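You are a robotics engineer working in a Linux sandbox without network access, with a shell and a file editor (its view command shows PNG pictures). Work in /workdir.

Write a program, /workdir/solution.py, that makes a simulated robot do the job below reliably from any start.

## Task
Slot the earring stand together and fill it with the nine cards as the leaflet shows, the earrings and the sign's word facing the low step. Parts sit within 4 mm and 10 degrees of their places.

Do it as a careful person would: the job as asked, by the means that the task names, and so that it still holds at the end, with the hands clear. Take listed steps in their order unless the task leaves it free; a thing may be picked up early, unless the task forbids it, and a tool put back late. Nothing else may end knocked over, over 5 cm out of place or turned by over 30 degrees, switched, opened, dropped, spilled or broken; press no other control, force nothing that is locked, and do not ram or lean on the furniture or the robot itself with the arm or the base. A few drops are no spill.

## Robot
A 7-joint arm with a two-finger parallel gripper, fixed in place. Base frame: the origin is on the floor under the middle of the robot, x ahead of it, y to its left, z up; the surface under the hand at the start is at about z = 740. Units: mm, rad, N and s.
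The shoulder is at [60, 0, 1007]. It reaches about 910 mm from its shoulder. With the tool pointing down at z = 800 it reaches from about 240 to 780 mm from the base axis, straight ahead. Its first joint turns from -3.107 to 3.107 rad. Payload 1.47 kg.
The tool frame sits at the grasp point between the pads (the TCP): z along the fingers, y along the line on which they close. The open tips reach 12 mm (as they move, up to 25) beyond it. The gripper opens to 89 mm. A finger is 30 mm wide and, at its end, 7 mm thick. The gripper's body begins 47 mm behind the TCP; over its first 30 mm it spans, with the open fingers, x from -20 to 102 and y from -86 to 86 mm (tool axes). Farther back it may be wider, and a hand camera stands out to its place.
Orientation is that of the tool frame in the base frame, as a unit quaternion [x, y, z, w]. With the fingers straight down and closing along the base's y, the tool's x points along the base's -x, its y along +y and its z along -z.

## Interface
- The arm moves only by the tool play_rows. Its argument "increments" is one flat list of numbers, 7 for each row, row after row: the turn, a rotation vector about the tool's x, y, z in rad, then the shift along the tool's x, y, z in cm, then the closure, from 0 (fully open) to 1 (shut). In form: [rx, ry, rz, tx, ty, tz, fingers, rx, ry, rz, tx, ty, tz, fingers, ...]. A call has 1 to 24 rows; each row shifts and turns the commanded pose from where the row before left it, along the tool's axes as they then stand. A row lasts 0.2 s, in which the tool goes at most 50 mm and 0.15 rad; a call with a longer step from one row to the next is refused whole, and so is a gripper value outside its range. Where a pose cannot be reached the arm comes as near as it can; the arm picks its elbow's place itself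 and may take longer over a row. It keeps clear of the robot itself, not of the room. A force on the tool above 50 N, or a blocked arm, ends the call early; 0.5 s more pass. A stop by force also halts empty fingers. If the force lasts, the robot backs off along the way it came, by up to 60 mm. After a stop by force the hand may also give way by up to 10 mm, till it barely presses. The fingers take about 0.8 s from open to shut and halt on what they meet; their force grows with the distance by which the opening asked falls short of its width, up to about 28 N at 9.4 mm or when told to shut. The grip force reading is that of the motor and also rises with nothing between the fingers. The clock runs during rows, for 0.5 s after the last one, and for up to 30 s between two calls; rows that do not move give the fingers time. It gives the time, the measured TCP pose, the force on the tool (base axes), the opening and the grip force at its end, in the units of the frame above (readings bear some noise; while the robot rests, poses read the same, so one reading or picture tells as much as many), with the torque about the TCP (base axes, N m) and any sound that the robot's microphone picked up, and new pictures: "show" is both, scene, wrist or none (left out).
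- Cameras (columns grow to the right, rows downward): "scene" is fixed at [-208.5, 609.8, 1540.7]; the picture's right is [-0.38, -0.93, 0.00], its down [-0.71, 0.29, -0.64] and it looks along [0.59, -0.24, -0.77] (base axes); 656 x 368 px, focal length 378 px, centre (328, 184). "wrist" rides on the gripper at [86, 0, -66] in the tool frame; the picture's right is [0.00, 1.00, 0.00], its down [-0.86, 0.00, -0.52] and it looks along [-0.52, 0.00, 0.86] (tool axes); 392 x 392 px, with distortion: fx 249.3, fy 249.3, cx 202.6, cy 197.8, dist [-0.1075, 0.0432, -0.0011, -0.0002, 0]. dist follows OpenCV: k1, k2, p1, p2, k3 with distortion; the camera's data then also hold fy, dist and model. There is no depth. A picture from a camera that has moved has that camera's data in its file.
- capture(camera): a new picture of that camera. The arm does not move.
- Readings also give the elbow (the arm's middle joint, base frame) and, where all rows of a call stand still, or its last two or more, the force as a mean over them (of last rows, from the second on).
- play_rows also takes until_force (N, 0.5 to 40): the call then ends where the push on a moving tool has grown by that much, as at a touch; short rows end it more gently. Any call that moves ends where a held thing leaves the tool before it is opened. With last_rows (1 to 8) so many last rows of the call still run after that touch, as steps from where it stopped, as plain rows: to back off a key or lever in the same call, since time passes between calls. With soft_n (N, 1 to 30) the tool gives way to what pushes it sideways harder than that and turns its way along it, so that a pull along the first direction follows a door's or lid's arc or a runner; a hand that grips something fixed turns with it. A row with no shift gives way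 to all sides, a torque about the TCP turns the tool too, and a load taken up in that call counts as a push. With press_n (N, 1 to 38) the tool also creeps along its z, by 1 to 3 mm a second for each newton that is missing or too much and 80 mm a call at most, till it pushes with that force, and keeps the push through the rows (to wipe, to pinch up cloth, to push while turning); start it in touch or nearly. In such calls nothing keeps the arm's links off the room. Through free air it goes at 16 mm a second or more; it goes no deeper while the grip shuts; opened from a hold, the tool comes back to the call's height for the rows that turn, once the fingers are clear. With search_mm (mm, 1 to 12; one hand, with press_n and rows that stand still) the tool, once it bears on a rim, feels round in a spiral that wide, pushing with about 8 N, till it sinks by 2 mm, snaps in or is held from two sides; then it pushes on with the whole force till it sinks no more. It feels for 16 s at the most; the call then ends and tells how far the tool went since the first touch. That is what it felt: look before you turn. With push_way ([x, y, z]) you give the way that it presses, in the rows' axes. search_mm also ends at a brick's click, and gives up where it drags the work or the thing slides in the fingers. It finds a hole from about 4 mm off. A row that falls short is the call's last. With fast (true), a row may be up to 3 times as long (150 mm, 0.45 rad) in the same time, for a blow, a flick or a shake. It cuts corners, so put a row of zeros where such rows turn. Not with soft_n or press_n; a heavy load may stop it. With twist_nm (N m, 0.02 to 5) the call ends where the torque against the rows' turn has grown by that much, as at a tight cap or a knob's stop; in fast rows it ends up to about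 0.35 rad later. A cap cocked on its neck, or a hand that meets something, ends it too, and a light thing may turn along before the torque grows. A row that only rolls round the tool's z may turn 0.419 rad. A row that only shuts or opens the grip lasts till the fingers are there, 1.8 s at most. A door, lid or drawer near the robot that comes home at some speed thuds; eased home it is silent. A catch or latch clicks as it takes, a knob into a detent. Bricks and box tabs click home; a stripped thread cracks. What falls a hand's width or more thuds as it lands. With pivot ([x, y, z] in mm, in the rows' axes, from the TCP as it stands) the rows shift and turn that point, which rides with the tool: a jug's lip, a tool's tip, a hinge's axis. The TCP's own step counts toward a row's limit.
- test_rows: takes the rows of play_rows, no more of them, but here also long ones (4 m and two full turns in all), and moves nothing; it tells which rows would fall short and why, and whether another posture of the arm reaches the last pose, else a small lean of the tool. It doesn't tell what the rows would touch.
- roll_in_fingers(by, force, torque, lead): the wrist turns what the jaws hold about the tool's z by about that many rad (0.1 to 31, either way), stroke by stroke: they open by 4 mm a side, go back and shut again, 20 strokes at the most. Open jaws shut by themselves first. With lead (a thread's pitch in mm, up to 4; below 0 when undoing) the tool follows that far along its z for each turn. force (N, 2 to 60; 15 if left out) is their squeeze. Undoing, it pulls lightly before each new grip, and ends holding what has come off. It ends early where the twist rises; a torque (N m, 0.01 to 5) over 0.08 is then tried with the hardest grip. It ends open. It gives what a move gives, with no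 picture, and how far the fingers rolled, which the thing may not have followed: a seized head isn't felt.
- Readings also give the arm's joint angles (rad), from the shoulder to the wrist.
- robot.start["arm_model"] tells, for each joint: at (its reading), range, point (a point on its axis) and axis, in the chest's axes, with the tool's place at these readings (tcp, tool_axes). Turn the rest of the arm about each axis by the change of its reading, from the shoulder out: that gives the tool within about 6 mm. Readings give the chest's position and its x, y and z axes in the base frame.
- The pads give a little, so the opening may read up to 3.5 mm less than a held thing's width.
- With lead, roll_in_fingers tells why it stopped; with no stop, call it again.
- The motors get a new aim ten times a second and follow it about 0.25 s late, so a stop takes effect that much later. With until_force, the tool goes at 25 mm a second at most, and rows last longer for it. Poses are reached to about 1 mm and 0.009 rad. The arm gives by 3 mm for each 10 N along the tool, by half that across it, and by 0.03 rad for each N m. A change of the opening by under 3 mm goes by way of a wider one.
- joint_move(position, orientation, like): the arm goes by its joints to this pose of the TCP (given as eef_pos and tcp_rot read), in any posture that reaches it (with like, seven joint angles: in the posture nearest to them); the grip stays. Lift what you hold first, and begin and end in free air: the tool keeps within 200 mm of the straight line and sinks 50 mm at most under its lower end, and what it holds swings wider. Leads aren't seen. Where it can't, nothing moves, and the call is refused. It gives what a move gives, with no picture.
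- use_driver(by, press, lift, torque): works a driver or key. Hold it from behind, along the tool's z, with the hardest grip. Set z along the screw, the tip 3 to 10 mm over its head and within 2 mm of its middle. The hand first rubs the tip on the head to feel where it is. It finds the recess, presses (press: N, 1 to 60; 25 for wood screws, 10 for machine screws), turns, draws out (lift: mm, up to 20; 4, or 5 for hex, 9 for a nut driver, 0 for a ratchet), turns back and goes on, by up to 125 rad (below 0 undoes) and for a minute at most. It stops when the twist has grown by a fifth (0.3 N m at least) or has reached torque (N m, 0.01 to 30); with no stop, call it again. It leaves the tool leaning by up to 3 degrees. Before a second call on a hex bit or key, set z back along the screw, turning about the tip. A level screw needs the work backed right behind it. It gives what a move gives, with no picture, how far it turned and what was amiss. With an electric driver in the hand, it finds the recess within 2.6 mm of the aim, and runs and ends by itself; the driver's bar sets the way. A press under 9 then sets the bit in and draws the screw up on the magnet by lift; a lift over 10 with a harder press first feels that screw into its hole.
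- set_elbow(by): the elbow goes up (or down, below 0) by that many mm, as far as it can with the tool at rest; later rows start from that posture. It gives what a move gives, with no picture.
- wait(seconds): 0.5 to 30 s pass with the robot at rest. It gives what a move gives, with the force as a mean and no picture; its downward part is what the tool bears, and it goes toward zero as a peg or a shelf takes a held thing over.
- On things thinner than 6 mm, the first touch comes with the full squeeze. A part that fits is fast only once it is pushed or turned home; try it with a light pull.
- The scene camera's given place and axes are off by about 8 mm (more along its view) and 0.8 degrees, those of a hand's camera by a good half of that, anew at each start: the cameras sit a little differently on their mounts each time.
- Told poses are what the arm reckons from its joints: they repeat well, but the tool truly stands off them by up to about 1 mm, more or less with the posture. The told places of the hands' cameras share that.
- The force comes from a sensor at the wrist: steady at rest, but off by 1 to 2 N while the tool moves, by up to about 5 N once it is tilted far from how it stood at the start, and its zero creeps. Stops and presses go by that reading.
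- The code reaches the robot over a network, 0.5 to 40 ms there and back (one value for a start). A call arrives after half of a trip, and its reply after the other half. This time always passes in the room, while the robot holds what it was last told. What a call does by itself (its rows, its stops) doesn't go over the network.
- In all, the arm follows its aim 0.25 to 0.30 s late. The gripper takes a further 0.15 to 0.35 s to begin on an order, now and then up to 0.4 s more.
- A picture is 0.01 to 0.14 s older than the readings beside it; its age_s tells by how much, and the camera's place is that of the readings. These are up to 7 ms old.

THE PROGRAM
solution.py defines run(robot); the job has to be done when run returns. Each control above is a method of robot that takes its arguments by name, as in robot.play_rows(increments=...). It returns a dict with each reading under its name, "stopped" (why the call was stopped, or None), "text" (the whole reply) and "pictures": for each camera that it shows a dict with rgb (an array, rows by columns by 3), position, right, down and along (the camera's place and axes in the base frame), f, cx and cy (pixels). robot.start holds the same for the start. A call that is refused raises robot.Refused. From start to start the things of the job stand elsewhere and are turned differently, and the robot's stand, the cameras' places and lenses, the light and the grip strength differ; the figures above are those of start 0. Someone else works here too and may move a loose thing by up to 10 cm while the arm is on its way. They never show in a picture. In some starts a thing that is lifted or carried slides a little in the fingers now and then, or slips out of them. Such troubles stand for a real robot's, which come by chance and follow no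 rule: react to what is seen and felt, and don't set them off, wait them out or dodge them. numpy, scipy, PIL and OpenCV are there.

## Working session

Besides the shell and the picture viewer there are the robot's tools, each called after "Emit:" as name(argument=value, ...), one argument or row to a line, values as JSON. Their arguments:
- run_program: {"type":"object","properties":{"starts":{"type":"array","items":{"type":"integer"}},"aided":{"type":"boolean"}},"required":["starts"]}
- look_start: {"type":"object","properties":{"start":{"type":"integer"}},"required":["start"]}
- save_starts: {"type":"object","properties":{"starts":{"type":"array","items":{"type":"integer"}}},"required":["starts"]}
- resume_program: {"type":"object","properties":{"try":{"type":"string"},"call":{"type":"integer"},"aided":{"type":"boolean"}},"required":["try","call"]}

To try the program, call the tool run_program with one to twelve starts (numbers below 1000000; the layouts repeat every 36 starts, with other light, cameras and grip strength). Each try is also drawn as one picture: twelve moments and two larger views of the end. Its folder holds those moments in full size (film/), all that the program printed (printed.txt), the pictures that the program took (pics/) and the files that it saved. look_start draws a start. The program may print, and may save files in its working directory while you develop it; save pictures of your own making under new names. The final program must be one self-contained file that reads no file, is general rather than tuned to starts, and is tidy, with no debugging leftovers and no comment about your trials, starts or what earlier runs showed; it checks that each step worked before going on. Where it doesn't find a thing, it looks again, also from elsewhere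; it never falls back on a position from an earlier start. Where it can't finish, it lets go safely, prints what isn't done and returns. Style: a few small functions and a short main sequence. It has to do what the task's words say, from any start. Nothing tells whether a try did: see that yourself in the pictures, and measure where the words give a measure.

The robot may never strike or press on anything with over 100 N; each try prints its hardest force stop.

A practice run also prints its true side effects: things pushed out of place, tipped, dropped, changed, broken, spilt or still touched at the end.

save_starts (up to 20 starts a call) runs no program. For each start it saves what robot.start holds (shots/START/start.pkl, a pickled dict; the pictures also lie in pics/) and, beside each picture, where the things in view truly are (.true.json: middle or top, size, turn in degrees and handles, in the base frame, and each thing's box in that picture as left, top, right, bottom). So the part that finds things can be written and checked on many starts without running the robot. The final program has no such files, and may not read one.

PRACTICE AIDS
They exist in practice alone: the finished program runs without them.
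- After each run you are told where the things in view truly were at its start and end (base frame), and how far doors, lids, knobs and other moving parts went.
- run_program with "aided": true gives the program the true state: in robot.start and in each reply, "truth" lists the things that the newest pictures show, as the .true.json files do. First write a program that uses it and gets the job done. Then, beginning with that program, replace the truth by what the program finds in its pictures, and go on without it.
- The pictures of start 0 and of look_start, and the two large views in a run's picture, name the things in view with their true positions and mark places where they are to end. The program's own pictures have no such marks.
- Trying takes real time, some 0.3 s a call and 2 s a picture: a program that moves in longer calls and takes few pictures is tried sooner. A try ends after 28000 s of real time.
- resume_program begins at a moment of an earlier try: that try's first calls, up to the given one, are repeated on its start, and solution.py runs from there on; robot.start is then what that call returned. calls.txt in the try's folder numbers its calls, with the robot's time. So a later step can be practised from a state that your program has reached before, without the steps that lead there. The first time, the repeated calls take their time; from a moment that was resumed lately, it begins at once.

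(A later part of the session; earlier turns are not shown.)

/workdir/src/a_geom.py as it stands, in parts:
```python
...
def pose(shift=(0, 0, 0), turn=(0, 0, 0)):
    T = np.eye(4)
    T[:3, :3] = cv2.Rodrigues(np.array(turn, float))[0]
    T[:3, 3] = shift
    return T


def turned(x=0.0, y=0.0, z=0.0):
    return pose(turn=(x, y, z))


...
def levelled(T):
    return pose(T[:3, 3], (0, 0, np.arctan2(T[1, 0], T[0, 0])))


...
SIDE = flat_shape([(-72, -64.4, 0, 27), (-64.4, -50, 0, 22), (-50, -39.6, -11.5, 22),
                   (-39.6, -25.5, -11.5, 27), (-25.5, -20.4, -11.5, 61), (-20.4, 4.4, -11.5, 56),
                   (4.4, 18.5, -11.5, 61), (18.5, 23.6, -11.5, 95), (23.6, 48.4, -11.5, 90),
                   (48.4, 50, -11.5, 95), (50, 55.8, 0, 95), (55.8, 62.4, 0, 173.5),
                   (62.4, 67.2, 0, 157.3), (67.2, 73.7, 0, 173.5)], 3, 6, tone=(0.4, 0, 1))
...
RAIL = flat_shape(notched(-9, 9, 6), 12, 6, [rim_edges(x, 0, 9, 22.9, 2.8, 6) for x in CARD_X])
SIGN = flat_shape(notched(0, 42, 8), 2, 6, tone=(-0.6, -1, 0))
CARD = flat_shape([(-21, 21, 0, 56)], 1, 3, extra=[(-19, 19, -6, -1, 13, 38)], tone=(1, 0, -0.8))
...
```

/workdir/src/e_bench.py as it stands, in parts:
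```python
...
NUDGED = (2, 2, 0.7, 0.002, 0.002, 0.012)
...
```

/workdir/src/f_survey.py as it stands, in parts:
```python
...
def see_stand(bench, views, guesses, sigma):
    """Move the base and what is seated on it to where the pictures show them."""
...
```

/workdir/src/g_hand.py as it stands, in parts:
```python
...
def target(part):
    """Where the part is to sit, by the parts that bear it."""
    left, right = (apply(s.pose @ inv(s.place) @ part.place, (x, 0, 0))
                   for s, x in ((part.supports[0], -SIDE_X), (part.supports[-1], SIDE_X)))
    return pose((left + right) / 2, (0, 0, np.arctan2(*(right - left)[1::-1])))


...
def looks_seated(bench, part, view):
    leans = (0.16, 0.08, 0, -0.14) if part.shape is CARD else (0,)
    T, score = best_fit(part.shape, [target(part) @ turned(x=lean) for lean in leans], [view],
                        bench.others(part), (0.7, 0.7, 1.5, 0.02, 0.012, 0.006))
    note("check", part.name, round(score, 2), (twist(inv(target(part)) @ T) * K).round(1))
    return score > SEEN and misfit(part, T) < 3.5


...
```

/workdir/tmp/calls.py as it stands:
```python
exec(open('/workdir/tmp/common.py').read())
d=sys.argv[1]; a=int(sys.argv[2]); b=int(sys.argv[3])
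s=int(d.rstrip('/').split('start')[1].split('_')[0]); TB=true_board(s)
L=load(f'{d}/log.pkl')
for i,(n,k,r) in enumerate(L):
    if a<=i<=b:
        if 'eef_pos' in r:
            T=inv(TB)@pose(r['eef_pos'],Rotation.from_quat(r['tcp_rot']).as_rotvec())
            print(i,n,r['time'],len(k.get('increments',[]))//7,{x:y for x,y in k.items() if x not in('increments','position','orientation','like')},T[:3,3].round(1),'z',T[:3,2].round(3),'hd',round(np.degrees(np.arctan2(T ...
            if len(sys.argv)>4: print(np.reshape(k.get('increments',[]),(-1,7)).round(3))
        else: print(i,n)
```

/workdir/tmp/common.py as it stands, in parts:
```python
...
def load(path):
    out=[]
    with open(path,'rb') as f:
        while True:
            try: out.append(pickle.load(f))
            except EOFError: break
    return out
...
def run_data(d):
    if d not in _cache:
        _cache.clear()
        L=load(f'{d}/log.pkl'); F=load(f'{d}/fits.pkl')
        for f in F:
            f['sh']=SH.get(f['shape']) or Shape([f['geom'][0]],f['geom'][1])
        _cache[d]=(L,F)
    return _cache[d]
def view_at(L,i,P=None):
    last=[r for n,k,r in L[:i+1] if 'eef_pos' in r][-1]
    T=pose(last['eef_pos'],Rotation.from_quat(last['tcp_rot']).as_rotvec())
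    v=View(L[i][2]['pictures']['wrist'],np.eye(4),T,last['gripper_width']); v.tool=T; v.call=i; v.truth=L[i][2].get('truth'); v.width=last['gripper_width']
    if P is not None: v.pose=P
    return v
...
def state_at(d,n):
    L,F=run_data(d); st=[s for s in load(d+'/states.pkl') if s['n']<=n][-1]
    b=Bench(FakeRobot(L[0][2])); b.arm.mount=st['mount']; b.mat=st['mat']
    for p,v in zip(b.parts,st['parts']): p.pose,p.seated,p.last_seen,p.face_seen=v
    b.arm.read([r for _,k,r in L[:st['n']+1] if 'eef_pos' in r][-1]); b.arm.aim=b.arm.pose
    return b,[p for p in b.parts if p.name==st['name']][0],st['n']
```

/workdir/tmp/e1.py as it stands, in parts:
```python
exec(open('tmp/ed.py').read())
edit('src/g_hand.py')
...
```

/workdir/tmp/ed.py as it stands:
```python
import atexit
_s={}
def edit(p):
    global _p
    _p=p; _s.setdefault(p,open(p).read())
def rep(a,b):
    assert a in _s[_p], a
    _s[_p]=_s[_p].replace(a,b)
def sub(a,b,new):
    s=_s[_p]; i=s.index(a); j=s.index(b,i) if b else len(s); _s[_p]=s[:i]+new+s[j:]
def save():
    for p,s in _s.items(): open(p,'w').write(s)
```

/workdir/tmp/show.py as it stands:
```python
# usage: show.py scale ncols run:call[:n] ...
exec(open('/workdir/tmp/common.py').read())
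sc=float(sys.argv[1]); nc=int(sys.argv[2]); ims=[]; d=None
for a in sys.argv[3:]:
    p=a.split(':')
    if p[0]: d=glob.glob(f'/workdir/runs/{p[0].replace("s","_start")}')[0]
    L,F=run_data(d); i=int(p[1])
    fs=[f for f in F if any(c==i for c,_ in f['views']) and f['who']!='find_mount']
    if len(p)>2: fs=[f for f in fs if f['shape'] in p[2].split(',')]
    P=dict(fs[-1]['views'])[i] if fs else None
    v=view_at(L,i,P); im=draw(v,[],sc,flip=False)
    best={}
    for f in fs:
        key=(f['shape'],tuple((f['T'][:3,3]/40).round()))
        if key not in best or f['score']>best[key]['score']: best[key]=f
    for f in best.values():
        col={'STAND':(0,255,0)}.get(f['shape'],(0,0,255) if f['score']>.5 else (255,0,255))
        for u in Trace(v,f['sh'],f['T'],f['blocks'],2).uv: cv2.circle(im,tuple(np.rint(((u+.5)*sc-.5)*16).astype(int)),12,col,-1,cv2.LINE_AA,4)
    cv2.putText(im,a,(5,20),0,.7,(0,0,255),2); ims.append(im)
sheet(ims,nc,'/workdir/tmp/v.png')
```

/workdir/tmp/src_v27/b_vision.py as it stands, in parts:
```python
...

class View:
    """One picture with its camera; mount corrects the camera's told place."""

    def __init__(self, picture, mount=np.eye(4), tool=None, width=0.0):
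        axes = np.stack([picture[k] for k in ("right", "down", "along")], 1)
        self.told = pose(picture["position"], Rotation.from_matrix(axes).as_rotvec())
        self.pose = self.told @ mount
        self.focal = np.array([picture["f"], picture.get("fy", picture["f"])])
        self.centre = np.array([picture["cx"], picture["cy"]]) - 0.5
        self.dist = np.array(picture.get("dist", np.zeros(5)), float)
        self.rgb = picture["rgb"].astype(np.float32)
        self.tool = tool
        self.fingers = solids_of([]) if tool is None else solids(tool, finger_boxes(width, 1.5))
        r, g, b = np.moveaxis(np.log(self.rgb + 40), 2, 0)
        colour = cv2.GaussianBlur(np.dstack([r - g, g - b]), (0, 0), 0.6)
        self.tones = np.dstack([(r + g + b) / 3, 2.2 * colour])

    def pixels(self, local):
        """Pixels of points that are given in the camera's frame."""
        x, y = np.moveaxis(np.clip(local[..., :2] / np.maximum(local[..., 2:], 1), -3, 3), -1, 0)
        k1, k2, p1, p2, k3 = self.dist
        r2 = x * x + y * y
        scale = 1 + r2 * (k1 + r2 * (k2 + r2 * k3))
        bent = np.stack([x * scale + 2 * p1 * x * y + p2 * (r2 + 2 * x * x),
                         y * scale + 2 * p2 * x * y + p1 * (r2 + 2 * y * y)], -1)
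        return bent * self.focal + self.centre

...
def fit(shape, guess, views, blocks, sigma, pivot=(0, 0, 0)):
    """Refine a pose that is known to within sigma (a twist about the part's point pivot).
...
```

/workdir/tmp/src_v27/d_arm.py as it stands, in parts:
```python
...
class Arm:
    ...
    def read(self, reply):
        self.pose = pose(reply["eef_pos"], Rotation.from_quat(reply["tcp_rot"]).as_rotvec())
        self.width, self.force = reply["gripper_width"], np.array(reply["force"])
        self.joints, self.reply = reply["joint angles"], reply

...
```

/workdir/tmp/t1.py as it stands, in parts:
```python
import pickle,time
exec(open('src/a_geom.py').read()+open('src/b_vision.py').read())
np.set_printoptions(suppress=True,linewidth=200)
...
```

```bash
cd /workdir; grep -E "mount|cards|rail |inspect|check|TROUBLE|fit pick|see_stand" runs/032_start100/notes.txt | cut -c1-130 | head -50
```

```text
15 mount [-2.77  0.77 -1.83 -0.07 -0.23  0.39] [-0.45  0.78 -1.81 -0.06 -0.73  0.39] 12
22 cards [0 8 4 5 2 6 7 3 1] [0.83 0.67 0.78 0.72 0.77 0.72 0.57 0.6  0.59]
22 rail 0.69
22 rail 0.67
22 rail 0.57
26   fit pick SIDE 0.54 [ 0.2 -0.6  0.2  0.3  0.1 -0.2]
32   fit see_stand STAND 0.62 [-0.5 -1.  -0.7  0.   0.  -0.2]
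39   fit see_stand STAND 0.7 [0.8 0.1 0.8 0.  0.  0.1]
39 check left side 0.55 [-0.7  0.7  0.  -0.  -0.5 -0.1]
44   fit pick SIDE 0.48 [-0.4 -0.6  0.2  0.4  0.1 -0. ]
50   fit see_stand STAND 0.58 [-0.8  0.1  0.9  0.   0.  -0.3]
57   fit see_stand STAND 0.69 [-0.1  0.5 -0.2  0.  -0.   0.3]
57 check right side 0.52 [-1.1 -0.3  0.2 -0.5 -0.3 -0.1]
61   fit pick RAIL 0.66 [ 0.  -0.8 -0.9  0.  -0.2 -0. ]
64 gripped low rail 24.0 [ 0.2 -0.3  1. ] 22.9 0.04 1
67 hold low rail 0.42 0.42 [-0.  -1.3 -0.4  0.  -0.  -0.1]
67   fit see_stand STAND 0.59 [ 0.8 -0.3 -0.3 -0.   0.   0. ]
69 inserted low rail (0, 0) 0.9 [-0.1 -0.3 -0.1]
73   fit see_stand STAND 0.47 [-0.2  0.1  0.   0.1  0.  -0. ]
73 check low rail 0.44 [-0.   0.5 -0.1  0.9 -0.4  0.2]
77   fit see_stand STAND 0.49 [-0.3  0.1 -0.3  0.1 -0.2 -0.1]
77 check low rail 0.42 [ 0.6  0.7  0.3  0.3 -0.1  0.3]
80   fit see_stand STAND 0.49 [ 0.4 -0.3  0.2  0.1  0.   0.2]
80 check low rail 0.45 [ 0.   0.5 -0.3  0.8 -0.3 -0.1]
80 TROUBLE it does not sit in its place
88   fit see_stand STAND 0.48 [-0.1 -0.3  0.1  0.  -0.1 -0.1]
88   fit see_stand STAND 0.48 [-1.2 -0.1 -0.3  0.  -0.1  0. ]
90 rail 0.49
93   fit see_stand STAND 0.49 [-0.4  0.5 -0.7 -0.  -0.   0.1]
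93 check low rail 0.44 [ 0.2  0.8  0.1  0.8 -0.3  0.1]
95   fit see_stand STAND 0.49 [ 0.3 -0.1  0.5  0.1 -0.2 -0.2]
95 check low rail 0.42 [0.6 0.8 0.1 0.2 0.  0.4]
97   fit see_stand STAND 0.51 [-0.1  0.3 -0.6 -0.  -0.   0.4]
97 check low rail 0.45 [-0.   0.7  0.1  0.6 -0.2 -0.1]
97 TROUBLE it does not sit in its place
106   fit see_stand STAND 0.47 [ 0.2 -0.9  0.5  0.  -0.  -0.2]
106   fit see_stand STAND 0.48 [-1.  -0.5  0.2  0.  -0.  -0.1]
108 rail 0.5
111   fit see_stand STAND 0.5 [-0.4  0.8 -0.5 -0.  -0.1 -0. ]
111 check low rail 0.45 [ 0.2  0.6  0.2  0.7 -0.3  0.1]
113   fit see_stand STAND 0.5 [-0.1 -0.2  0.   0.1 -0.2 -0.1]
113 check low rail 0.42 [ 0.6  0.8 -0.   0.3 -0.   0.4]
115   fit see_stand STAND 0.51 [ 0.2  0.5 -0.5 -0.  -0.   0.4]
115 check low rail 0.45 [ 0.   0.6  0.1  0.6 -0.2 -0.1]
115 TROUBLE it does not sit in its place
122   fit pick RAIL 0.49 [ 0.1  0.6  1.2  0.  -0.  -0.1]
122 TROUBLE it has been moved
133   fit see_stand STAND 0.59 [-0.1  0.3 -0.1 -0.   0.  -0.2]
133   fit see_stand STAND 0.59 [-0.4  0.2 -0.1 -0.   0.  -0.1]
135 rail 0.51
```

```bash
cd /workdir && python tmp/show.py 1.3 3 032s100:39 :67 :73 :77 :122 032s101:73 2>&1 | tail -3 || true; python tmp/calls.py runs/032_start101 66 80 | grep capt
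```

```text
    v=view_at(L,i,P); im=draw(v,[],sc,flip=False)
  File "<string>", line 49, in view_at
KeyError: 'wrist'
70 capture
72 capture
78 capture
```

View /workdir/tmp/v.png

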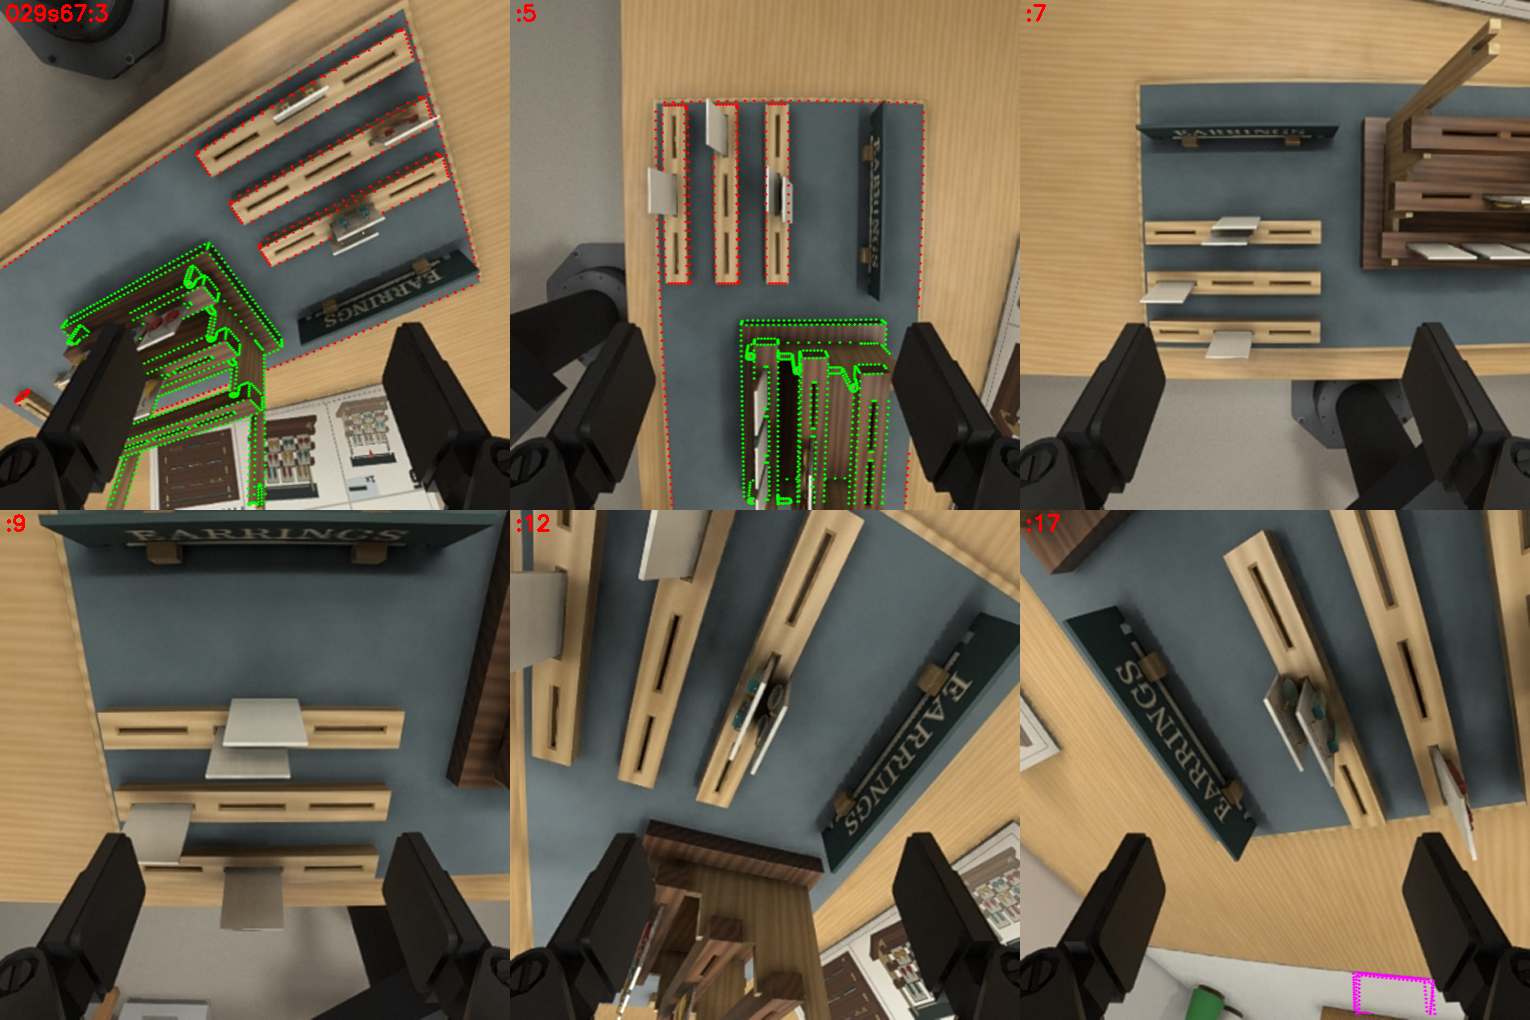

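```bash
cd /workdir && python tmp/show.py 1.3 3 032s100:39 :67 :73 :77 :122 032s101:78 2>&1 | tail -3
```

```text
(no output)
```

View /workdir/tmp/v.png

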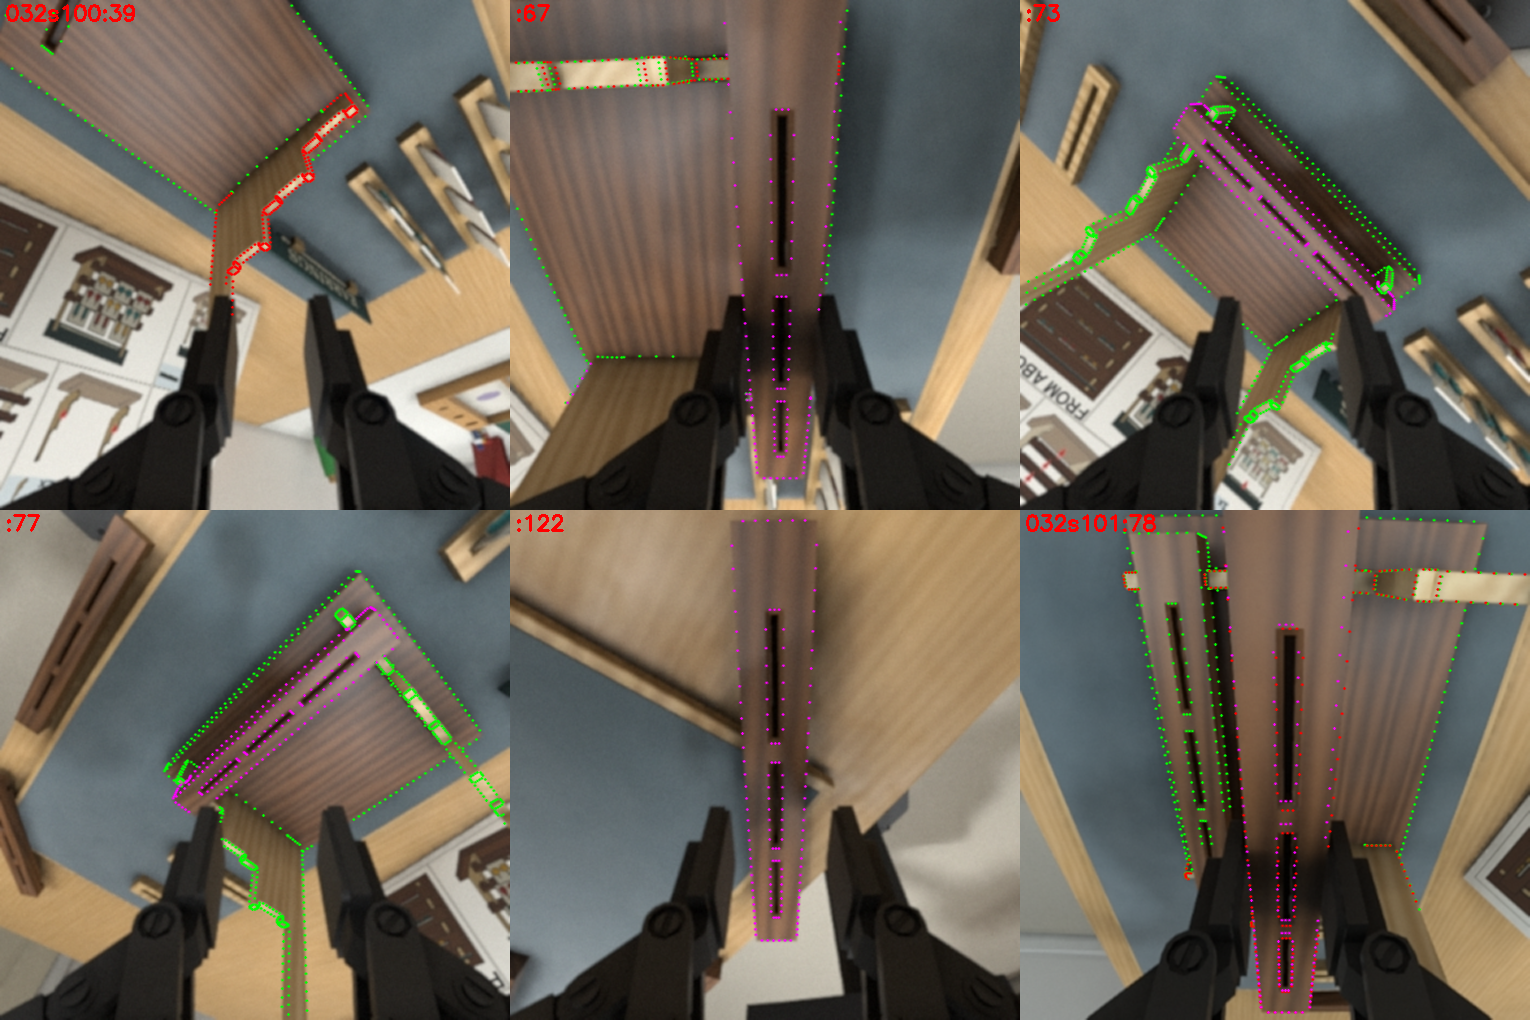

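```bash
cd /workdir && cat > tmp/t32.py <<'E'
exec(open('/workdir/tmp/common.py').read())
def blur(rgb):
    g=rgb.astype('f4').mean(2)
    s=[np.hypot(cv2.Sobel(x,-1,1,0),cv2.Sobel(x,-1,0,1)) for x in (g,cv2.GaussianBlur(g,(0,0),1.5))]
    m=s[1]>np.percentile(s[1],99.3); r=np.median(s[0][m]/s[1][m]); return 1.5/np.sqrt(max(r*r-1,1e-3))
def grain(rgb):
    g=rgb.astype('f4')[...,1]; return np.median(abs(cv2.filter2D(g,-1,np.outer([1,-2,1],[1,-2,1]).astype('f4'))))/6/.675
if __name__=='__main__':
  rows=[]
  for d in sorted(glob.glob('runs/01[2456]*')+glob.glob('runs/02[0348]*')+glob.glob('runs/032*')):
    L=[]
    with open(d+'/log.pkl','rb') as f:
        try:
            for i in range(24): L.append(pickle.load(f))
        except EOFError: pass
    P=[r['pictures']['wrist']['rgb'] for _,_,r in L if r.get('pictures') and 'wrist' in r['pictures']]
    t=open(d+'/notes.txt').read()
    sc=lambda pat:np.round(np.mean([float(x) for x in re.findall(pat,t)] or [0]),2)
    rows.append((np.median([blur(p) for p in P]).round(2),np.std([blur(p) for p in P]).round(2),round(blur(P[0]),2),np.median([grain(p) for p in P]).round(2),round(np.mean(P[1:4])),d[5:],sc(r'check \w+ rail (\S+)'),sc(r'check \w+ side (\S+)'),sc(r'check \w+ (?:disc|bar|drop) (\S+)'),sc(r'see_stand STAND (\S+)')))
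  for r in sorted(rows): print(*r)
E
OMP_NUM_THREADS=1 python tmp/t32.py
```

```text
0.84 0.03 0.84 0.99 119 014_start5 0.73 0.82 0.82 0.7
0.85 0.02 0.86 0.74 92 028_start64 0.75 0.72 0.77 0.67
0.85 0.05 0.87 0.74 120 012_start9 0.71 0.84 0.83 0.74
0.86 0.04 0.86 1.23 91 016_start63 0.0 0.0 0.0 0.0
0.87 0.05 0.87 0.74 96 032_start121 0.74 0.71 0.82 0.69
0.87 0.11 0.87 0.99 107 016_start60 0.0 0.0 0.0 0.0
0.88 0.02 0.93 0.99 119 014_start7 0.73 0.84 0.82 0.71
0.88 0.05 0.98 0.99 104 032_start116 0.74 0.74 0.78 0.72
0.88 0.07 0.88 0.99 132 032_start135 0.79 0.76 0.77 0.7
0.89 0.06 0.92 0.49 115 012_start1 0.72 0.83 0.85 0.71
0.9 0.03 0.91 0.74 112 014_start27 0.0 0.84 0.0 0.79
0.9 0.04 1.0 0.74 100 012_start14 0.68 0.82 0.8 0.69
0.93 0.02 0.93 1.23 105 014_start18 0.69 0.82 0.79 0.68
0.93 0.04 0.99 0.49 101 024_start35 0.7 0.69 0.76 0.69
0.93 0.05 0.93 1.23 119 012_start17 0.68 0.8 0.8 0.71
0.93 0.06 0.96 0.99 99 015_start44 0.68 0.84 0.8 0.7
0.94 0.05 0.92 0.49 102 015_start57 0.65 0.8 0.78 0.69
0.94 0.07 0.94 0.49 103 014_start23 0.67 0.78 0.81 0.68
0.94 0.11 0.96 0.99 124 016_start59 0.0 0.0 0.0 0.78
0.95 0.03 1.01 0.74 118 023_start30 0.67 0.8 0.79 0.68
0.95 0.06 0.93 0.99 108 014_start2 0.68 0.76 0.79 0.7
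0.95 0.09 0.95 0.49 110 014_start16 0.66 0.8 0.79 0.67
0.97 0.04 1.05 0.74 119 023_start26 0.6 0.76 0.75 0.67
0.97 0.05 0.92 0.99 104 016_start61 0.0 0.83 0.0 0.78
0.97 0.1 1.09 0.49 106 023_start32 0.69 0.8 0.79 0.68
0.98 0.04 0.97 0.49 108 020_start10 0.62 0.8 0.77 0.66
0.98 0.04 1.05 0.74 119 020_start26 0.63 0.76 0.76 0.66
0.99 0.03 0.99 0.74 107 032_start108 0.69 0.68 0.68 0.66
0.99 0.04 1.02 0.49 105 028_start67 0.71 0.69 0.62 0.68
0.99 0.06 0.99 1.23 94 016_start58 0.0 0.0 0.0 0.0
1.0 0.03 1.03 0.99 106 014_start24 0.65 0.8 0.75 0.63
1.0 0.05 1.0 0.49 98 020_start11 0.7 0.82 0.8 0.66
1.0 0.06 0.96 0.74 99 032_start114 0.69 0.69 0.77 0.66
1.0 0.06 0.98 0.74 104 014_start3 0.67 0.8 0.82 0.69
1.0 0.07 0.99 0.74 91 032_start125 0.67 0.64 0.7 0.62
1.01 0.04 1.03 0.99 106 012_start24 0.65 0.8 0.0 0.68
1.01 0.08 1.06 0.49 106 012_start31 0.66 0.76 0.78 0.65
1.01 0.12 1.01 0.74 102 015_start48 0.69 0.78 0.73 0.66
1.02 0.06 1.02 0.49 120 014_start4 0.64 0.78 0.71 0.66
1.03 0.06 1.03 0.74 107 028_start65 0.71 0.7 0.75 0.66
1.03 0.07 1.02 0.74 94 020_start25 0.0 0.0 0.0 0.67
1.07 0.08 1.05 0.49 102 012_start20 0.61 0.68 0.73 0.63
1.1 0.06 1.1 0.49 115 015_start46 0.54 0.75 0.73 0.62
1.11 0.06 1.13 0.99 113 024_start33 0.65 0.62 0.65 0.63
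1.13 0.06 1.12 0.99 116 024_start34 0.64 0.62 0.59 0.63
1.15 0.1 1.15 0.49 107 032_start101 0.6 0.6 0.68 0.59
1.16 0.06 1.12 1.23 122 012_start6 0.6 0.76 0.74 0.61
1.16 0.09 1.13 0.99 108 023_start19 0.57 0.72 0.69 0.58
1.17 0.1 1.13 0.99 108 020_start19 0.0 0.5 0.0 0.33
1.24 0.1 1.19 0.74 97 028_start66 0.6 0.56 0.69 0.58
1.27 0.07 1.26 0.99 109 020_start21 0.51 0.68 0.64 0.55
1.29 0.06 1.33 0.49 103 016_start62 0.0 0.67 0.0 0.65
1.39 0.06 1.39 0.49 113 032_start100 0.44 0.54 0.0 0.53
```

Emit:
save_starts(
  starts=[900,901,902,903,904,905,906,907,908,909,910,911,912,913,914,915,916,917,918,919],
)

```text
shots/900: start.pkl, pics/000_scene.true.json, pics/000_wrist.true.json
shots/901: start.pkl, pics/000_scene.true.json, pics/000_wrist.true.json
shots/902: start.pkl, pics/000_scene.true.json, pics/000_wrist.true.json
shots/903: start.pkl, pics/000_scene.true.json, pics/000_wrist.true.json
shots/904: start.pkl, pics/000_scene.true.json, pics/000_wrist.true.json
shots/905: start.pkl, pics/000_scene.true.json, pics/000_wrist.true.json
shots/906: start.pkl, pics/000_scene.true.json, pics/000_wrist.true.json
shots/907: start.pkl, pics/000_scene.true.json, pics/000_wrist.true.json
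shots/908: start.pkl, pics/000_scene.true.json, pics/000_wrist.true.json
shots/909: start.pkl, pics/000_scene.true.json, pics/000_wrist.true.json
shots/910: start.pkl, pics/000_scene.true.json, pics/000_wrist.true.json
shots/911: start.pkl, pics/000_scene.true.json, pics/000_wrist.true.json
shots/912: start.pkl, pics/000_scene.true.json, pics/000_wrist.true.json
shots/913: start.pkl, pics/000_scene.true.json, pics/000_wrist.true.json
shots/914: start.pkl, pics/000_scene.true.json, pics/000_wrist.true.json
shots/915: start.pkl, pics/000_scene.true.json, pics/000_wrist.true.json
shots/916: start.pkl, pics/000_scene.true.json, pics/000_wrist.true.json
shots/917: start.pkl, pics/000_scene.true.json, pics/000_wrist.true.json
shots/918: start.pkl, pics/000_scene.true.json, pics/000_wrist.true.json
shots/919: start.pkl, pics/000_scene.true.json, pics/000_wrist.true.json
```

```bash
cd /workdir && python - <<'E'
exec(open('tmp/ed.py').read())
edit('src/b_vision.py')
rep('''class View:''','''def blur_of(rgb):
    """How many pixels wide the picture's strongest edges are."""
    grey = rgb.mean(2)
    fine, coarse = (np.hypot(cv2.Sobel(g, -1, 1, 0), cv2.Sobel(g, -1, 0, 1))
                    for g in (grey, cv2.GaussianBlur(grey, (0, 0), 1.5)))
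    strong = coarse >= np.percentile(coarse, 99.3)
    return 1.5 / np.sqrt(max(np.median(fine[strong] / (coarse[strong] + 1e-6)) ** 2 - 1, 0.8))


def sharpened(rgb):
    """The picture as a sharp camera would take it."""
    amount = max(blur_of(rgb) ** 2 - 0.85 ** 2, 0) * AMOUNT
    return np.clip(rgb + amount * (rgb - cv2.GaussianBlur(rgb, (0, 0), RADIUS)), 0, 255).astype(np.float32)


AMOUNT, RADIUS = 1.5, 1.0


class View:''')
rep('self.rgb = picture["rgb"].astype(np.float32)','self.rgb = sharpened(picture["rgb"].astype(np.float32))')
save()
E
cat > tmp/t33.py <<'E'
exec(open('/workdir/tmp/common.py').read())
import collections
for d in sys.argv[1:]:
    L,F=run_data('runs/'+d)
    sel=[f for f in F if f['who'] in('looks_seated','see_stand','pick') and f['n']<135]
    best={}
    for f in sel:
        k=(f['n'],f['who'],f['shape'])
        if k not in best or f['score']>best[k]['score']: best[k]=f
    for AMOUNT,RADIUS in ((0,1),(1,1),(1.6,1),(2.4,1),(1,1.4),(3,0.7),(4.5,0.7)):
        S=collections.defaultdict(list); B=[]
        for f in best.values():
            vs=[view_at(L,c,P) for c,P in f['views']]; B.append(blur_of(vs[0].rgb))
            T,s=fit(f['sh'],f['guess'],vs,f['blocks'].astype(float),f['sigma'],f['pivot']); S[f['who'][:4]+f['shape']].append(s)
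            if f['who']=='looks_seated':
                T,s=fit(f['sh'],f['guess']@pose((0,30,25) if f['shape']!='SIDE' else (0,-25,0)),vs,f['blocks'].astype(float),f['sigma'],f['pivot']); S['neg'+f['shape']].append(s)
        print(d,AMOUNT,RADIUS,np.mean(B).round(2),{k:round(float(np.mean(v)),2) for k,v in sorted(S.items())},flush=True)
E
OMP_NUM_THREADS=1 python tmp/t33.py 032_start100 032_start121 > tmp/o1.txt & OMP_NUM_THREADS=1 python tmp/t33.py 028_start66 > tmp/o2.txt; wait; head -8 tmp/o1.txt; cat tmp/o2.txt
```

```text
032_start100 0 1 1.38 {'lookRAIL': 0.44, 'lookSIDE': 0.54, 'negRAIL': 0.11, 'negSIDE': 0.06, 'pickRAIL': 0.58, 'pickSIDE': 0.51, 'see_STAND': 0.54}
032_start100 1 1 1.18 {'lookRAIL': 0.51, 'lookSIDE': 0.62, 'negRAIL': 0.18, 'negSIDE': 0.11, 'pickRAIL': 0.66, 'pickSIDE': 0.59, 'see_STAND': 0.6}
032_start100 1.6 1 1.1 {'lookRAIL': 0.55, 'lookSIDE': 0.65, 'negRAIL': 0.22, 'negSIDE': 0.15, 'pickRAIL': 0.69, 'pickSIDE': 0.63, 'see_STAND': 0.63}
032_start100 2.4 1 1.03 {'lookRAIL': 0.59, 'lookSIDE': 0.68, 'negRAIL': 0.27, 'negSIDE': 0.2, 'pickRAIL': 0.72, 'pickSIDE': 0.65, 'see_STAND': 0.65}
032_start100 1 1.4 1.13 {'lookRAIL': 0.53, 'lookSIDE': 0.64, 'negRAIL': 0.2, 'negSIDE': 0.13, 'pickRAIL': 0.68, 'pickSIDE': 0.61, 'see_STAND': 0.62}
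032_start100 3 0.7 1.08 {'lookRAIL': 0.57, 'lookSIDE': 0.66, 'negRAIL': 0.24, 'negSIDE': 0.17, 'pickRAIL': 0.7, 'pickSIDE': 0.64, 'see_STAND': 0.64}
032_start100 4.5 0.7 1.0 {'lookRAIL': 0.61, 'lookSIDE': 0.69, 'negRAIL': 0.31, 'negSIDE': 0.24, 'pickRAIL': 0.73, 'pickSIDE': 0.67, 'see_STAND': 0.66}
032_start121 0 1 0.9 {'lookRAIL': 0.77, 'lookSIDE': 0.74, 'negRAIL': 0.21, 'negSIDE': 0.14, 'pickRAIL': 0.76, 'pickSIDE': 0.71, 'see_STAND': 0.74}
028_start66 0 1 1.24 {'lookRAIL': 0.6, 'lookSIDE': 0.57, 'negRAIL': 0.16, 'negSIDE': 0.1, 'pickCARD': 0.58, 'pickRAIL': 0.63, 'pickSIDE': 0.6, 'see_STAND': 0.62}
028_start66 1 1 1.08 {'lookRAIL': 0.66, 'lookSIDE': 0.62, 'negRAIL': 0.22, 'negSIDE': 0.15, 'pickCARD': 0.62, 'pickRAIL': 0.7, 'pickSIDE': 0.69, 'see_STAND': 0.67}
028_start66 1.6 1 1.01 {'lookRAIL': 0.68, 'lookSIDE': 0.65, 'negRAIL': 0.3, 'negSIDE': 0.18, 'pickCARD': 0.64, 'pickRAIL': 0.73, 'pickSIDE': 0.72, 'see_STAND': 0.69}
028_start66 2.4 1 0.95 {'lookRAIL': 0.71, 'lookSIDE': 0.67, 'negRAIL': 0.34, 'negSIDE': 0.22, 'pickCARD': 0.66, 'pickRAIL': 0.76, 'pickSIDE': 0.75, 'see_STAND': 0.72}
028_start66 1 1.4 1.04 {'lookRAIL': 0.67, 'lookSIDE': 0.64, 'negRAIL': 0.28, 'negSIDE': 0.16, 'pickCARD': 0.64, 'pickRAIL': 0.72, 'pickSIDE': 0.71, 'see_STAND': 0.69}
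028_start66 3 0.7 0.99 {'lookRAIL': 0.69, 'lookSIDE': 0.66, 'negRAIL': 0.28, 'negSIDE': 0.2, 'pickCARD': 0.65, 'pickRAIL': 0.74, 'pickSIDE': 0.74, 'see_STAND': 0.7}
028_start66 4.5 0.7 0.91 {'lookRAIL': 0.73, 'lookSIDE': 0.69, 'negRAIL': 0.37, 'negSIDE': 0.25, 'pickCARD': 0.66, 'pickRAIL': 0.77, 'pickSIDE': 0.77, 'see_STAND': 0.73}
```

```bash
cd /workdir && python - <<'E'
exec(open('tmp/ed.py').read())
edit('src/b_vision.py')
sub('def sharpened','class View:','AMOUNT, RADIUS, GAIN = 1.5, 1.0, 0\n\n\n')
rep('self.rgb = sharpened(picture["rgb"].astype(np.float32))','self.rgb = picture["rgb"].astype(np.float32)')
rep('''        self.tones = np.dstack([(r + g + b) / 3, 2.2 * colour])
''','''        light, blur = (r + g + b) / 3, max(blur_of(self.rgb) / 0.85, 1)
        light += AMOUNT * (blur - 1) * (light - cv2.GaussianBlur(light, (0, 0), RADIUS))
        self.tones = np.float32(np.dstack([light * blur ** GAIN, 2.2 * colour]))
''')
save()
s=open('tmp/t33.py').read()
s=s.replace('for AMOUNT,RADIUS in ((0,1),(1,1),(1.6,1),(2.4,1),(1,1.4),(3,0.7),(4.5,0.7))','for AMOUNT,RADIUS,GAIN in ((0,1,1),(2,1.5,0),(4,1.5,0),(2,2.2,0),(2,1.5,0.5),(2,1.5,1))').replace('AMOUNT,RADIUS,np','AMOUNT,RADIUS,GAIN,np')
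open('tmp/t33.py','w').write(s)
E
OMP_NUM_THREADS=1 python tmp/t33.py 032_start100 > tmp/o1.txt & OMP_NUM_THREADS=1 python tmp/t33.py 028_start66 > tmp/o2.txt; wait; head -8 tmp/o1.txt; cat tmp/o2.txt
```

```text
032_start100 0 1 1 1.38 {'lookRAIL': 0.54, 'lookSIDE': 0.62, 'negRAIL': 0.16, 'negSIDE': 0.09, 'pickRAIL': 0.65, 'pickSIDE': 0.62, 'see_STAND': 0.61}
032_start100 2 1.5 0 1.38 {'lookRAIL': 0.53, 'lookSIDE': 0.61, 'negRAIL': 0.19, 'negSIDE': 0.11, 'pickRAIL': 0.65, 'pickSIDE': 0.63, 'see_STAND': 0.61}
032_start100 4 1.5 0 1.38 {'lookRAIL': 0.59, 'lookSIDE': 0.66, 'negRAIL': 0.26, 'negSIDE': 0.15, 'pickRAIL': 0.69, 'pickSIDE': 0.68, 'see_STAND': 0.64}
032_start100 2 2.2 0 1.38 {'lookRAIL': 0.55, 'lookSIDE': 0.63, 'negRAIL': 0.2, 'negSIDE': 0.12, 'pickRAIL': 0.66, 'pickSIDE': 0.65, 'see_STAND': 0.62}
032_start100 2 1.5 0.5 1.38 {'lookRAIL': 0.58, 'lookSIDE': 0.65, 'negRAIL': 0.23, 'negSIDE': 0.14, 'pickRAIL': 0.68, 'pickSIDE': 0.67, 'see_STAND': 0.63}
032_start100 2 1.5 1 1.38 {'lookRAIL': 0.62, 'lookSIDE': 0.68, 'negRAIL': 0.28, 'negSIDE': 0.19, 'pickRAIL': 0.71, 'pickSIDE': 0.7, 'see_STAND': 0.66}
028_start66 0 1 1 1.24 {'lookRAIL': 0.65, 'lookSIDE': 0.62, 'negRAIL': 0.2, 'negSIDE': 0.13, 'pickCARD': 0.61, 'pickRAIL': 0.71, 'pickSIDE': 0.69, 'see_STAND': 0.67}
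028_start66 2 1.5 0 1.24 {'lookRAIL': 0.65, 'lookSIDE': 0.62, 'negRAIL': 0.22, 'negSIDE': 0.15, 'pickCARD': 0.62, 'pickRAIL': 0.71, 'pickSIDE': 0.71, 'see_STAND': 0.67}
028_start66 4 1.5 0 1.24 {'lookRAIL': 0.69, 'lookSIDE': 0.66, 'negRAIL': 0.32, 'negSIDE': 0.19, 'pickCARD': 0.65, 'pickRAIL': 0.75, 'pickSIDE': 0.76, 'see_STAND': 0.7}
028_start66 2 2.2 0 1.24 {'lookRAIL': 0.66, 'lookSIDE': 0.64, 'negRAIL': 0.28, 'negSIDE': 0.15, 'pickCARD': 0.63, 'pickRAIL': 0.72, 'pickSIDE': 0.73, 'see_STAND': 0.68}
028_start66 2 1.5 0.5 1.24 {'lookRAIL': 0.68, 'lookSIDE': 0.65, 'negRAIL': 0.3, 'negSIDE': 0.17, 'pickCARD': 0.64, 'pickRAIL': 0.74, 'pickSIDE': 0.75, 'see_STAND': 0.69}
028_start66 2 1.5 1 1.24 {'lookRAIL': 0.7, 'lookSIDE': 0.67, 'negRAIL': 0.33, 'negSIDE': 0.19, 'pickCARD': 0.65, 'pickRAIL': 0.77, 'pickSIDE': 0.77, 'see_STAND': 0.71}
```

```bash
cd /workdir && python - <<'E'
exec(open('tmp/ed.py').read())
edit('src/b_vision.py')
rep('AMOUNT, RADIUS, GAIN = 1.5, 1.0, 0\n\n\n','')
sub('        light, blur =','\n    def pixels','''        gain = max(float(blur_of(self.rgb)) / 0.9, 1) ** 1.3
        self.tones = np.dstack([gain * (r + g + b) / 3, 2.2 * colour])
''')
save()
E
cat > tmp/t34.py <<'E'
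exec(open('/workdir/tmp/common.py').read())
S=[]
def note(*a):
    if a[0]=='check': S.append(a[2])
for d in sys.argv[1:]:
    d='runs/'+d; L,F=run_data(d); out={}
    ns=sorted({f['n'] for f in F if f['who']=='looks_seated'})
    for n in ns[:14]:
        b,p,_=state_at(d,n); f=[f for f in F if f['n']==n and f['who']=='looks_seated'][0]; v=view_at(L,*f['views'][0])
        p.pose=target(p)@turned(x=.16*(p.shape is CARD)); see_stand(b,[v],[levelled(b.base.pose)],NUDGED)
        looks_seated(b,p,v); out.setdefault('pos',[]).append(S[-1]); p.seated=True
        for q in [q for q in b.parts[2:] if not q.seated and all(s.seated for s in q.supports)][:3]:
            looks_seated(b,q,v); out.setdefault({RAIL:'rail',CARD:'card',SIDE:'side',SIGN:'sign'}[q.shape],[]).append(S[-1])
    print(d,{k:(np.sort(v)[:4] if k=='pos' else np.sort(v)[-4:]).tolist() for k,v in out.items()},flush=True)
E
OMP_NUM_THREADS=1 python tmp/t34.py 032_start121 032_start101 032_start100 > tmp/o1.txt & OMP_NUM_THREADS=1 python tmp/t34.py 032_start135 032_start108 032_start125 > tmp/o2.txt; wait; cat tmp/o1.txt tmp/o2.txt
```

```text
runs/032_start121 {'pos': [0.06, 0.15, 0.17, 0.24], 'rail': [0.15, 0.3, 0.34, 0.4], 'card': [0.45, 0.48, 0.5, 0.58], 'sign': [0.21, 0.25, 0.29]}
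runs/032_start101 {'pos': [0.02, 0.09, 0.11, 0.13], 'rail': [0.13, 0.17, 0.24, 0.24], 'card': [0.36, 0.39, 0.39, 0.39], 'sign': [0.18, 0.19, 0.22]}
runs/032_start100 {'pos': [0.14, 0.15, 0.53, 0.54], 'rail': [0.3, 0.3, 0.31, 0.31], 'card': [0.18, 0.19, 0.2, 0.2]}
runs/032_start135 {'pos': [0.06, 0.14, 0.18, 0.22], 'rail': [0.13, 0.28, 0.29, 0.3], 'card': [0.41, 0.42, 0.46, 0.62], 'sign': [0.23, 0.27, 0.33]}
runs/032_start108 {'pos': [0.05, 0.13, 0.15, 0.15], 'rail': [0.15, 0.2, 0.24, 0.27], 'card': [0.37, 0.41, 0.43, 0.53], 'sign': [0.22, 0.24, 0.25]}
runs/032_start125 {'pos': [0.06, 0.12, 0.17, 0.19], 'rail': [0.14, 0.29, 0.32, 0.33], 'card': [0.36, 0.4, 0.4, 0.51], 'sign': [0.17, 0.19, 0.37]}
```

```bash
cd /workdir && grep -vE "push |fit (line_up|see_st)" runs/032_start135/notes.txt | tail -32 | cut -c1-140; echo; grep -E " rail |inspect|TROUBLE| move | board |#" runs/032_start116/notes.txt | grep -v "push on the tool" | cut -c1-130 | head -70
```

```text
204 gripped teal bar 2.0 [-1.1 -1.3  0.3] 23.8 0.04 1
209 inserted teal bar (0, 0) 0.1 [-0.2 -0.5  0.4]
213 check teal bar 0.86 [-0.1  0.3  0.5  8.5  0.1  0. ]
215   fit pick CARD 0.69 [-0.4 -0.8 -0.1  2.6 -0.   0.3]
218 shut 2.0 [-0.7 -0.9  0.3]
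218 gripped red bar 2.0 [-0.7 -0.9  0.3] 24.1 0.11 1
224 inserted red bar (0, 0) 0.8 [-0.1 -0.8  1. ]
228 check red bar 0.83 [0.4 0.4 0.7 8.2 0.3 0. ]
230   fit pick CARD 0.73 [-0.3  0.2 -0.1  3.8 -0.   0.2]
233 shut 2.0 [-1.  -1.2  0.4]
233 gripped yellow bar 2.0 [-1.  -1.2  0.4] 24.4 0.26 1
239 inserted yellow bar (0, 0) 0.7 [-0.1 -1.1  1.2]
243 check yellow bar 0.82 [0.3 0.4 0.9 8.2 0.3 0. ]
245   fit see_face SIGN 0.79 [ 0.3  0.3  0.   0.5  0.  -0. ]
245 TROUBLE there is no room to grip it
248   fit see_face SIGN 0.79 [ 0.1 -0.3 -0.2  0.1  0.   0. ]
248 move sign 0.97 4.0 0 [245. -74.   2.  -0. -55. 171.]
251   fit pick SIGN 0.56 [-0.  -0.5 -0.  -0.1  0.  -0. ]
254 shut 4.0 [0.6 1.  0.7]
254 gripped sign 4.0 [0.6 1.  0.7] 25.4 0.97 1
273 spot sign 0.65 [244. -76.   2.  90.  -0.  -0.]
273   fit read_sign SIGN 0.65 [-0. -0. -0. -0. -0.  0.]
273   fit read_sign SIGN 0.53 [-0.1  0.1  0.  -0.2 -0.  -0. ]
273 TROUBLE there is no room to grip it
283 spot sign 0.69 [ 244.  -76.    2.   -0. -127.  128.]
283   fit read_sign SIGN 0.69 [ 0.  0.  0. -0.  0.  0.]
283   fit read_sign SIGN 0.55 [ 0.1 -0.  -0.   0.1 -0.  -0. ]
283 TROUBLE there is no room to grip it
293 spot sign 0.67 [244. -76.   2.  89.  -0.  -0.]
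293   fit read_sign SIGN 0.67 [-0. -0. -0. -0.  0. -0.]
293   fit read_sign SIGN 0.53 [-0.1  0.   0.  -0.2  0.  -0. ]
293 TROUBLE there is no room to grip it

22 rail 0.84
22 rail 0.81
22 rail 0.76
58 TROUBLE it has been moved
64 board 0.69 [ 0.8 -0.5 -0.  -0.   0.  -0. ]
66 rail 0.74
71 inspect 0.8 [-0.6  0.1  0.2  0.   0.  -0.1] 0
80 gripped low rail 24.0 [-0.1  0.1  0.7] 27.8 0.04 1
83 hold low rail 0.58 0.58 [-0.1  0.1  0.6 -0.   0.1 -0.1]
85 inserted low rail (0, 0) 1.4 [ 0.1 -0.3  0.9]
89 check low rail 0.7 [ 0.3 -0.   0.6  0.2 -0.1 -0.2]
89 TROUBLE there is no room to grip it
90 TROUBLE there is no room to grip it
91 TROUBLE there is no room to grip it
92 TROUBLE there is no room to grip it
100 TROUBLE the fingers met something
106 board 0.7 [ 0.2 -0.4  0.  -0.  -0.  -0. ]
108 rail 0.74
113 inspect 0.8 [-0.4  0.6  0.   0.   0.  -0.1] 0
119 TROUBLE the fingers met something
126 board 0.71 [ 0.3 -0.6  0.  -0.  -0.  -0. ]
128 rail 0.75
133 inspect 0.8 [-0.5 -0.9 -0.1  0.   0.  -0.5] 0
142 TROUBLE the fingers met something
149 TROUBLE the fingers met something
155 board 0.69 [ 0.4 -0.5  0.  -0.  -0.  -0. ]
157 rail 0.82
157 rail 0.77
162 inspect 0.81 [-0.6  0.5 -0.6  0.   0.  -0.1] 0
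170 gripped top rail 24.0 [ 0.2 -0.3  0.4] 28.4 1.04 1
174 hold top rail 0.72 0.72 [-0.2 -1.  -0.2 -0.   0.1 -0.3]
176 inserted top rail (0, 0) 0.2 [ 0.4 -0.1  0.5]
180 check top rail 0.76 [-0.2  0.  -0.1  0.3 -0.1  0. ]
187 inspect 0.8 [-0.1  0.6 -0.8  0.   0.  -0.1] 0
187 move middle rail 0.34 24 0 [ 245. -125.   10.    0.    0.    0.]
193 gripped middle rail 24.0 [ 0.3 -0.1  0.2] 27.4 0.34 1
204 inspect 0.81 [-0.1 -0.1 -1.   0.   0.  -0. ] 0
204 move middle rail 0.04 24 0 [ 245. -125.   10.    0.    0.    0.]
211 gripped middle rail 24.0 [ 0.4 -0.1  0.5] 27.6 0.04 1
222 inspect 0.81 [ 0.2 -0.9 -1.3  0.   0.  -0. ] 0
222 move middle rail 0.04 24 0 [ 245. -125.   10.    0.    0.    0.]
229 gripped middle rail 24.0 [0.5 0.  0.2] 28.1 0.04 1
240 inspect 0.8 [-0.1 -0.4 -1.4  0.   0.  -0. ] 0
240 move middle rail 0.04 24 0 [ 245. -125.   10.    0.    0.    0.]
247 gripped middle rail 24.0 [ 0.4 -0.1  0.2] 27.9 0.04 1
258 inspect 0.81 [ 0.4 -0.3 -1.2  0.   0.  -0.1] 0
258 TROUBLE there is no room to grip it
274    # play_rows 730.3 ['stopped in row 11: the held thing left the tool; the commanded pose is now the measured one']
274 TROUBLE it slipped out
280 board 0.76 [ 0.4 -0.5 -0.   0.  -0.  -0. ]
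291 TROUBLE there is no room to grip it
393 move yellow disc 1.24 2.0 10 [ -31. -127.   11.  -65.   29. -102.]
407    # play_rows 1057.1 ['stopped in row 2: the held thing left the tool; the commanded pose is now the measured one']
407 TROUBLE it slipped out
413 board 0.78 [ 1.2 -0.2  0.2 -0.  -0.  -0. ]
426 move yellow disc 0.04 22 0 [-250. -126.   15.    0. -127.  127.]
449    # play_rows 1164.6 ["out of reach, approached as far as the arm can: row 16 (row 16: the arm would meet the robot's body; s
452    # play_rows 1168.1 ["out of reach, approached as far as the arm can: row 5 (row 5: the arm would meet the robot's body; sho
452 TROUBLE the arm was stopped on its way
461    # play_rows 1191.9 ["out of reach, approached as far as the arm can: row 16 (row 16: the arm would meet the robot's body; s
464    # play_rows 1195.4 ["out of reach, approached as far as the arm can: row 5 (row 5: the arm would meet the robot's body; sho
464 TROUBLE the arm was stopped on its way
476    # play_rows 1223.0 ["out of reach, approached as far as the arm can: row 5 (row 5: the arm would meet the robot's body; sho
476 TROUBLE the arm was stopped on its way
488    # play_rows 1250.4 ["out of reach, approached as far as the arm can: row 5 (row 5: the arm would meet the robot's body; sho
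488 TROUBLE the arm was stopped on its way
497    # play_rows 1274.0 ["out of reach, approached as far as the arm can: row 16 (row 16: the arm would meet the robot's body; s
500    # play_rows 1277.5 ["out of reach, approached as far as the arm can: row 5 (row 5: the arm would meet the robot's body; sho
500 TROUBLE the arm was stopped on its way
512    # play_rows 1305.1 ["out of reach, approached as far as the arm can: row 5 (row 5: the arm would meet the robot's body; sho
```

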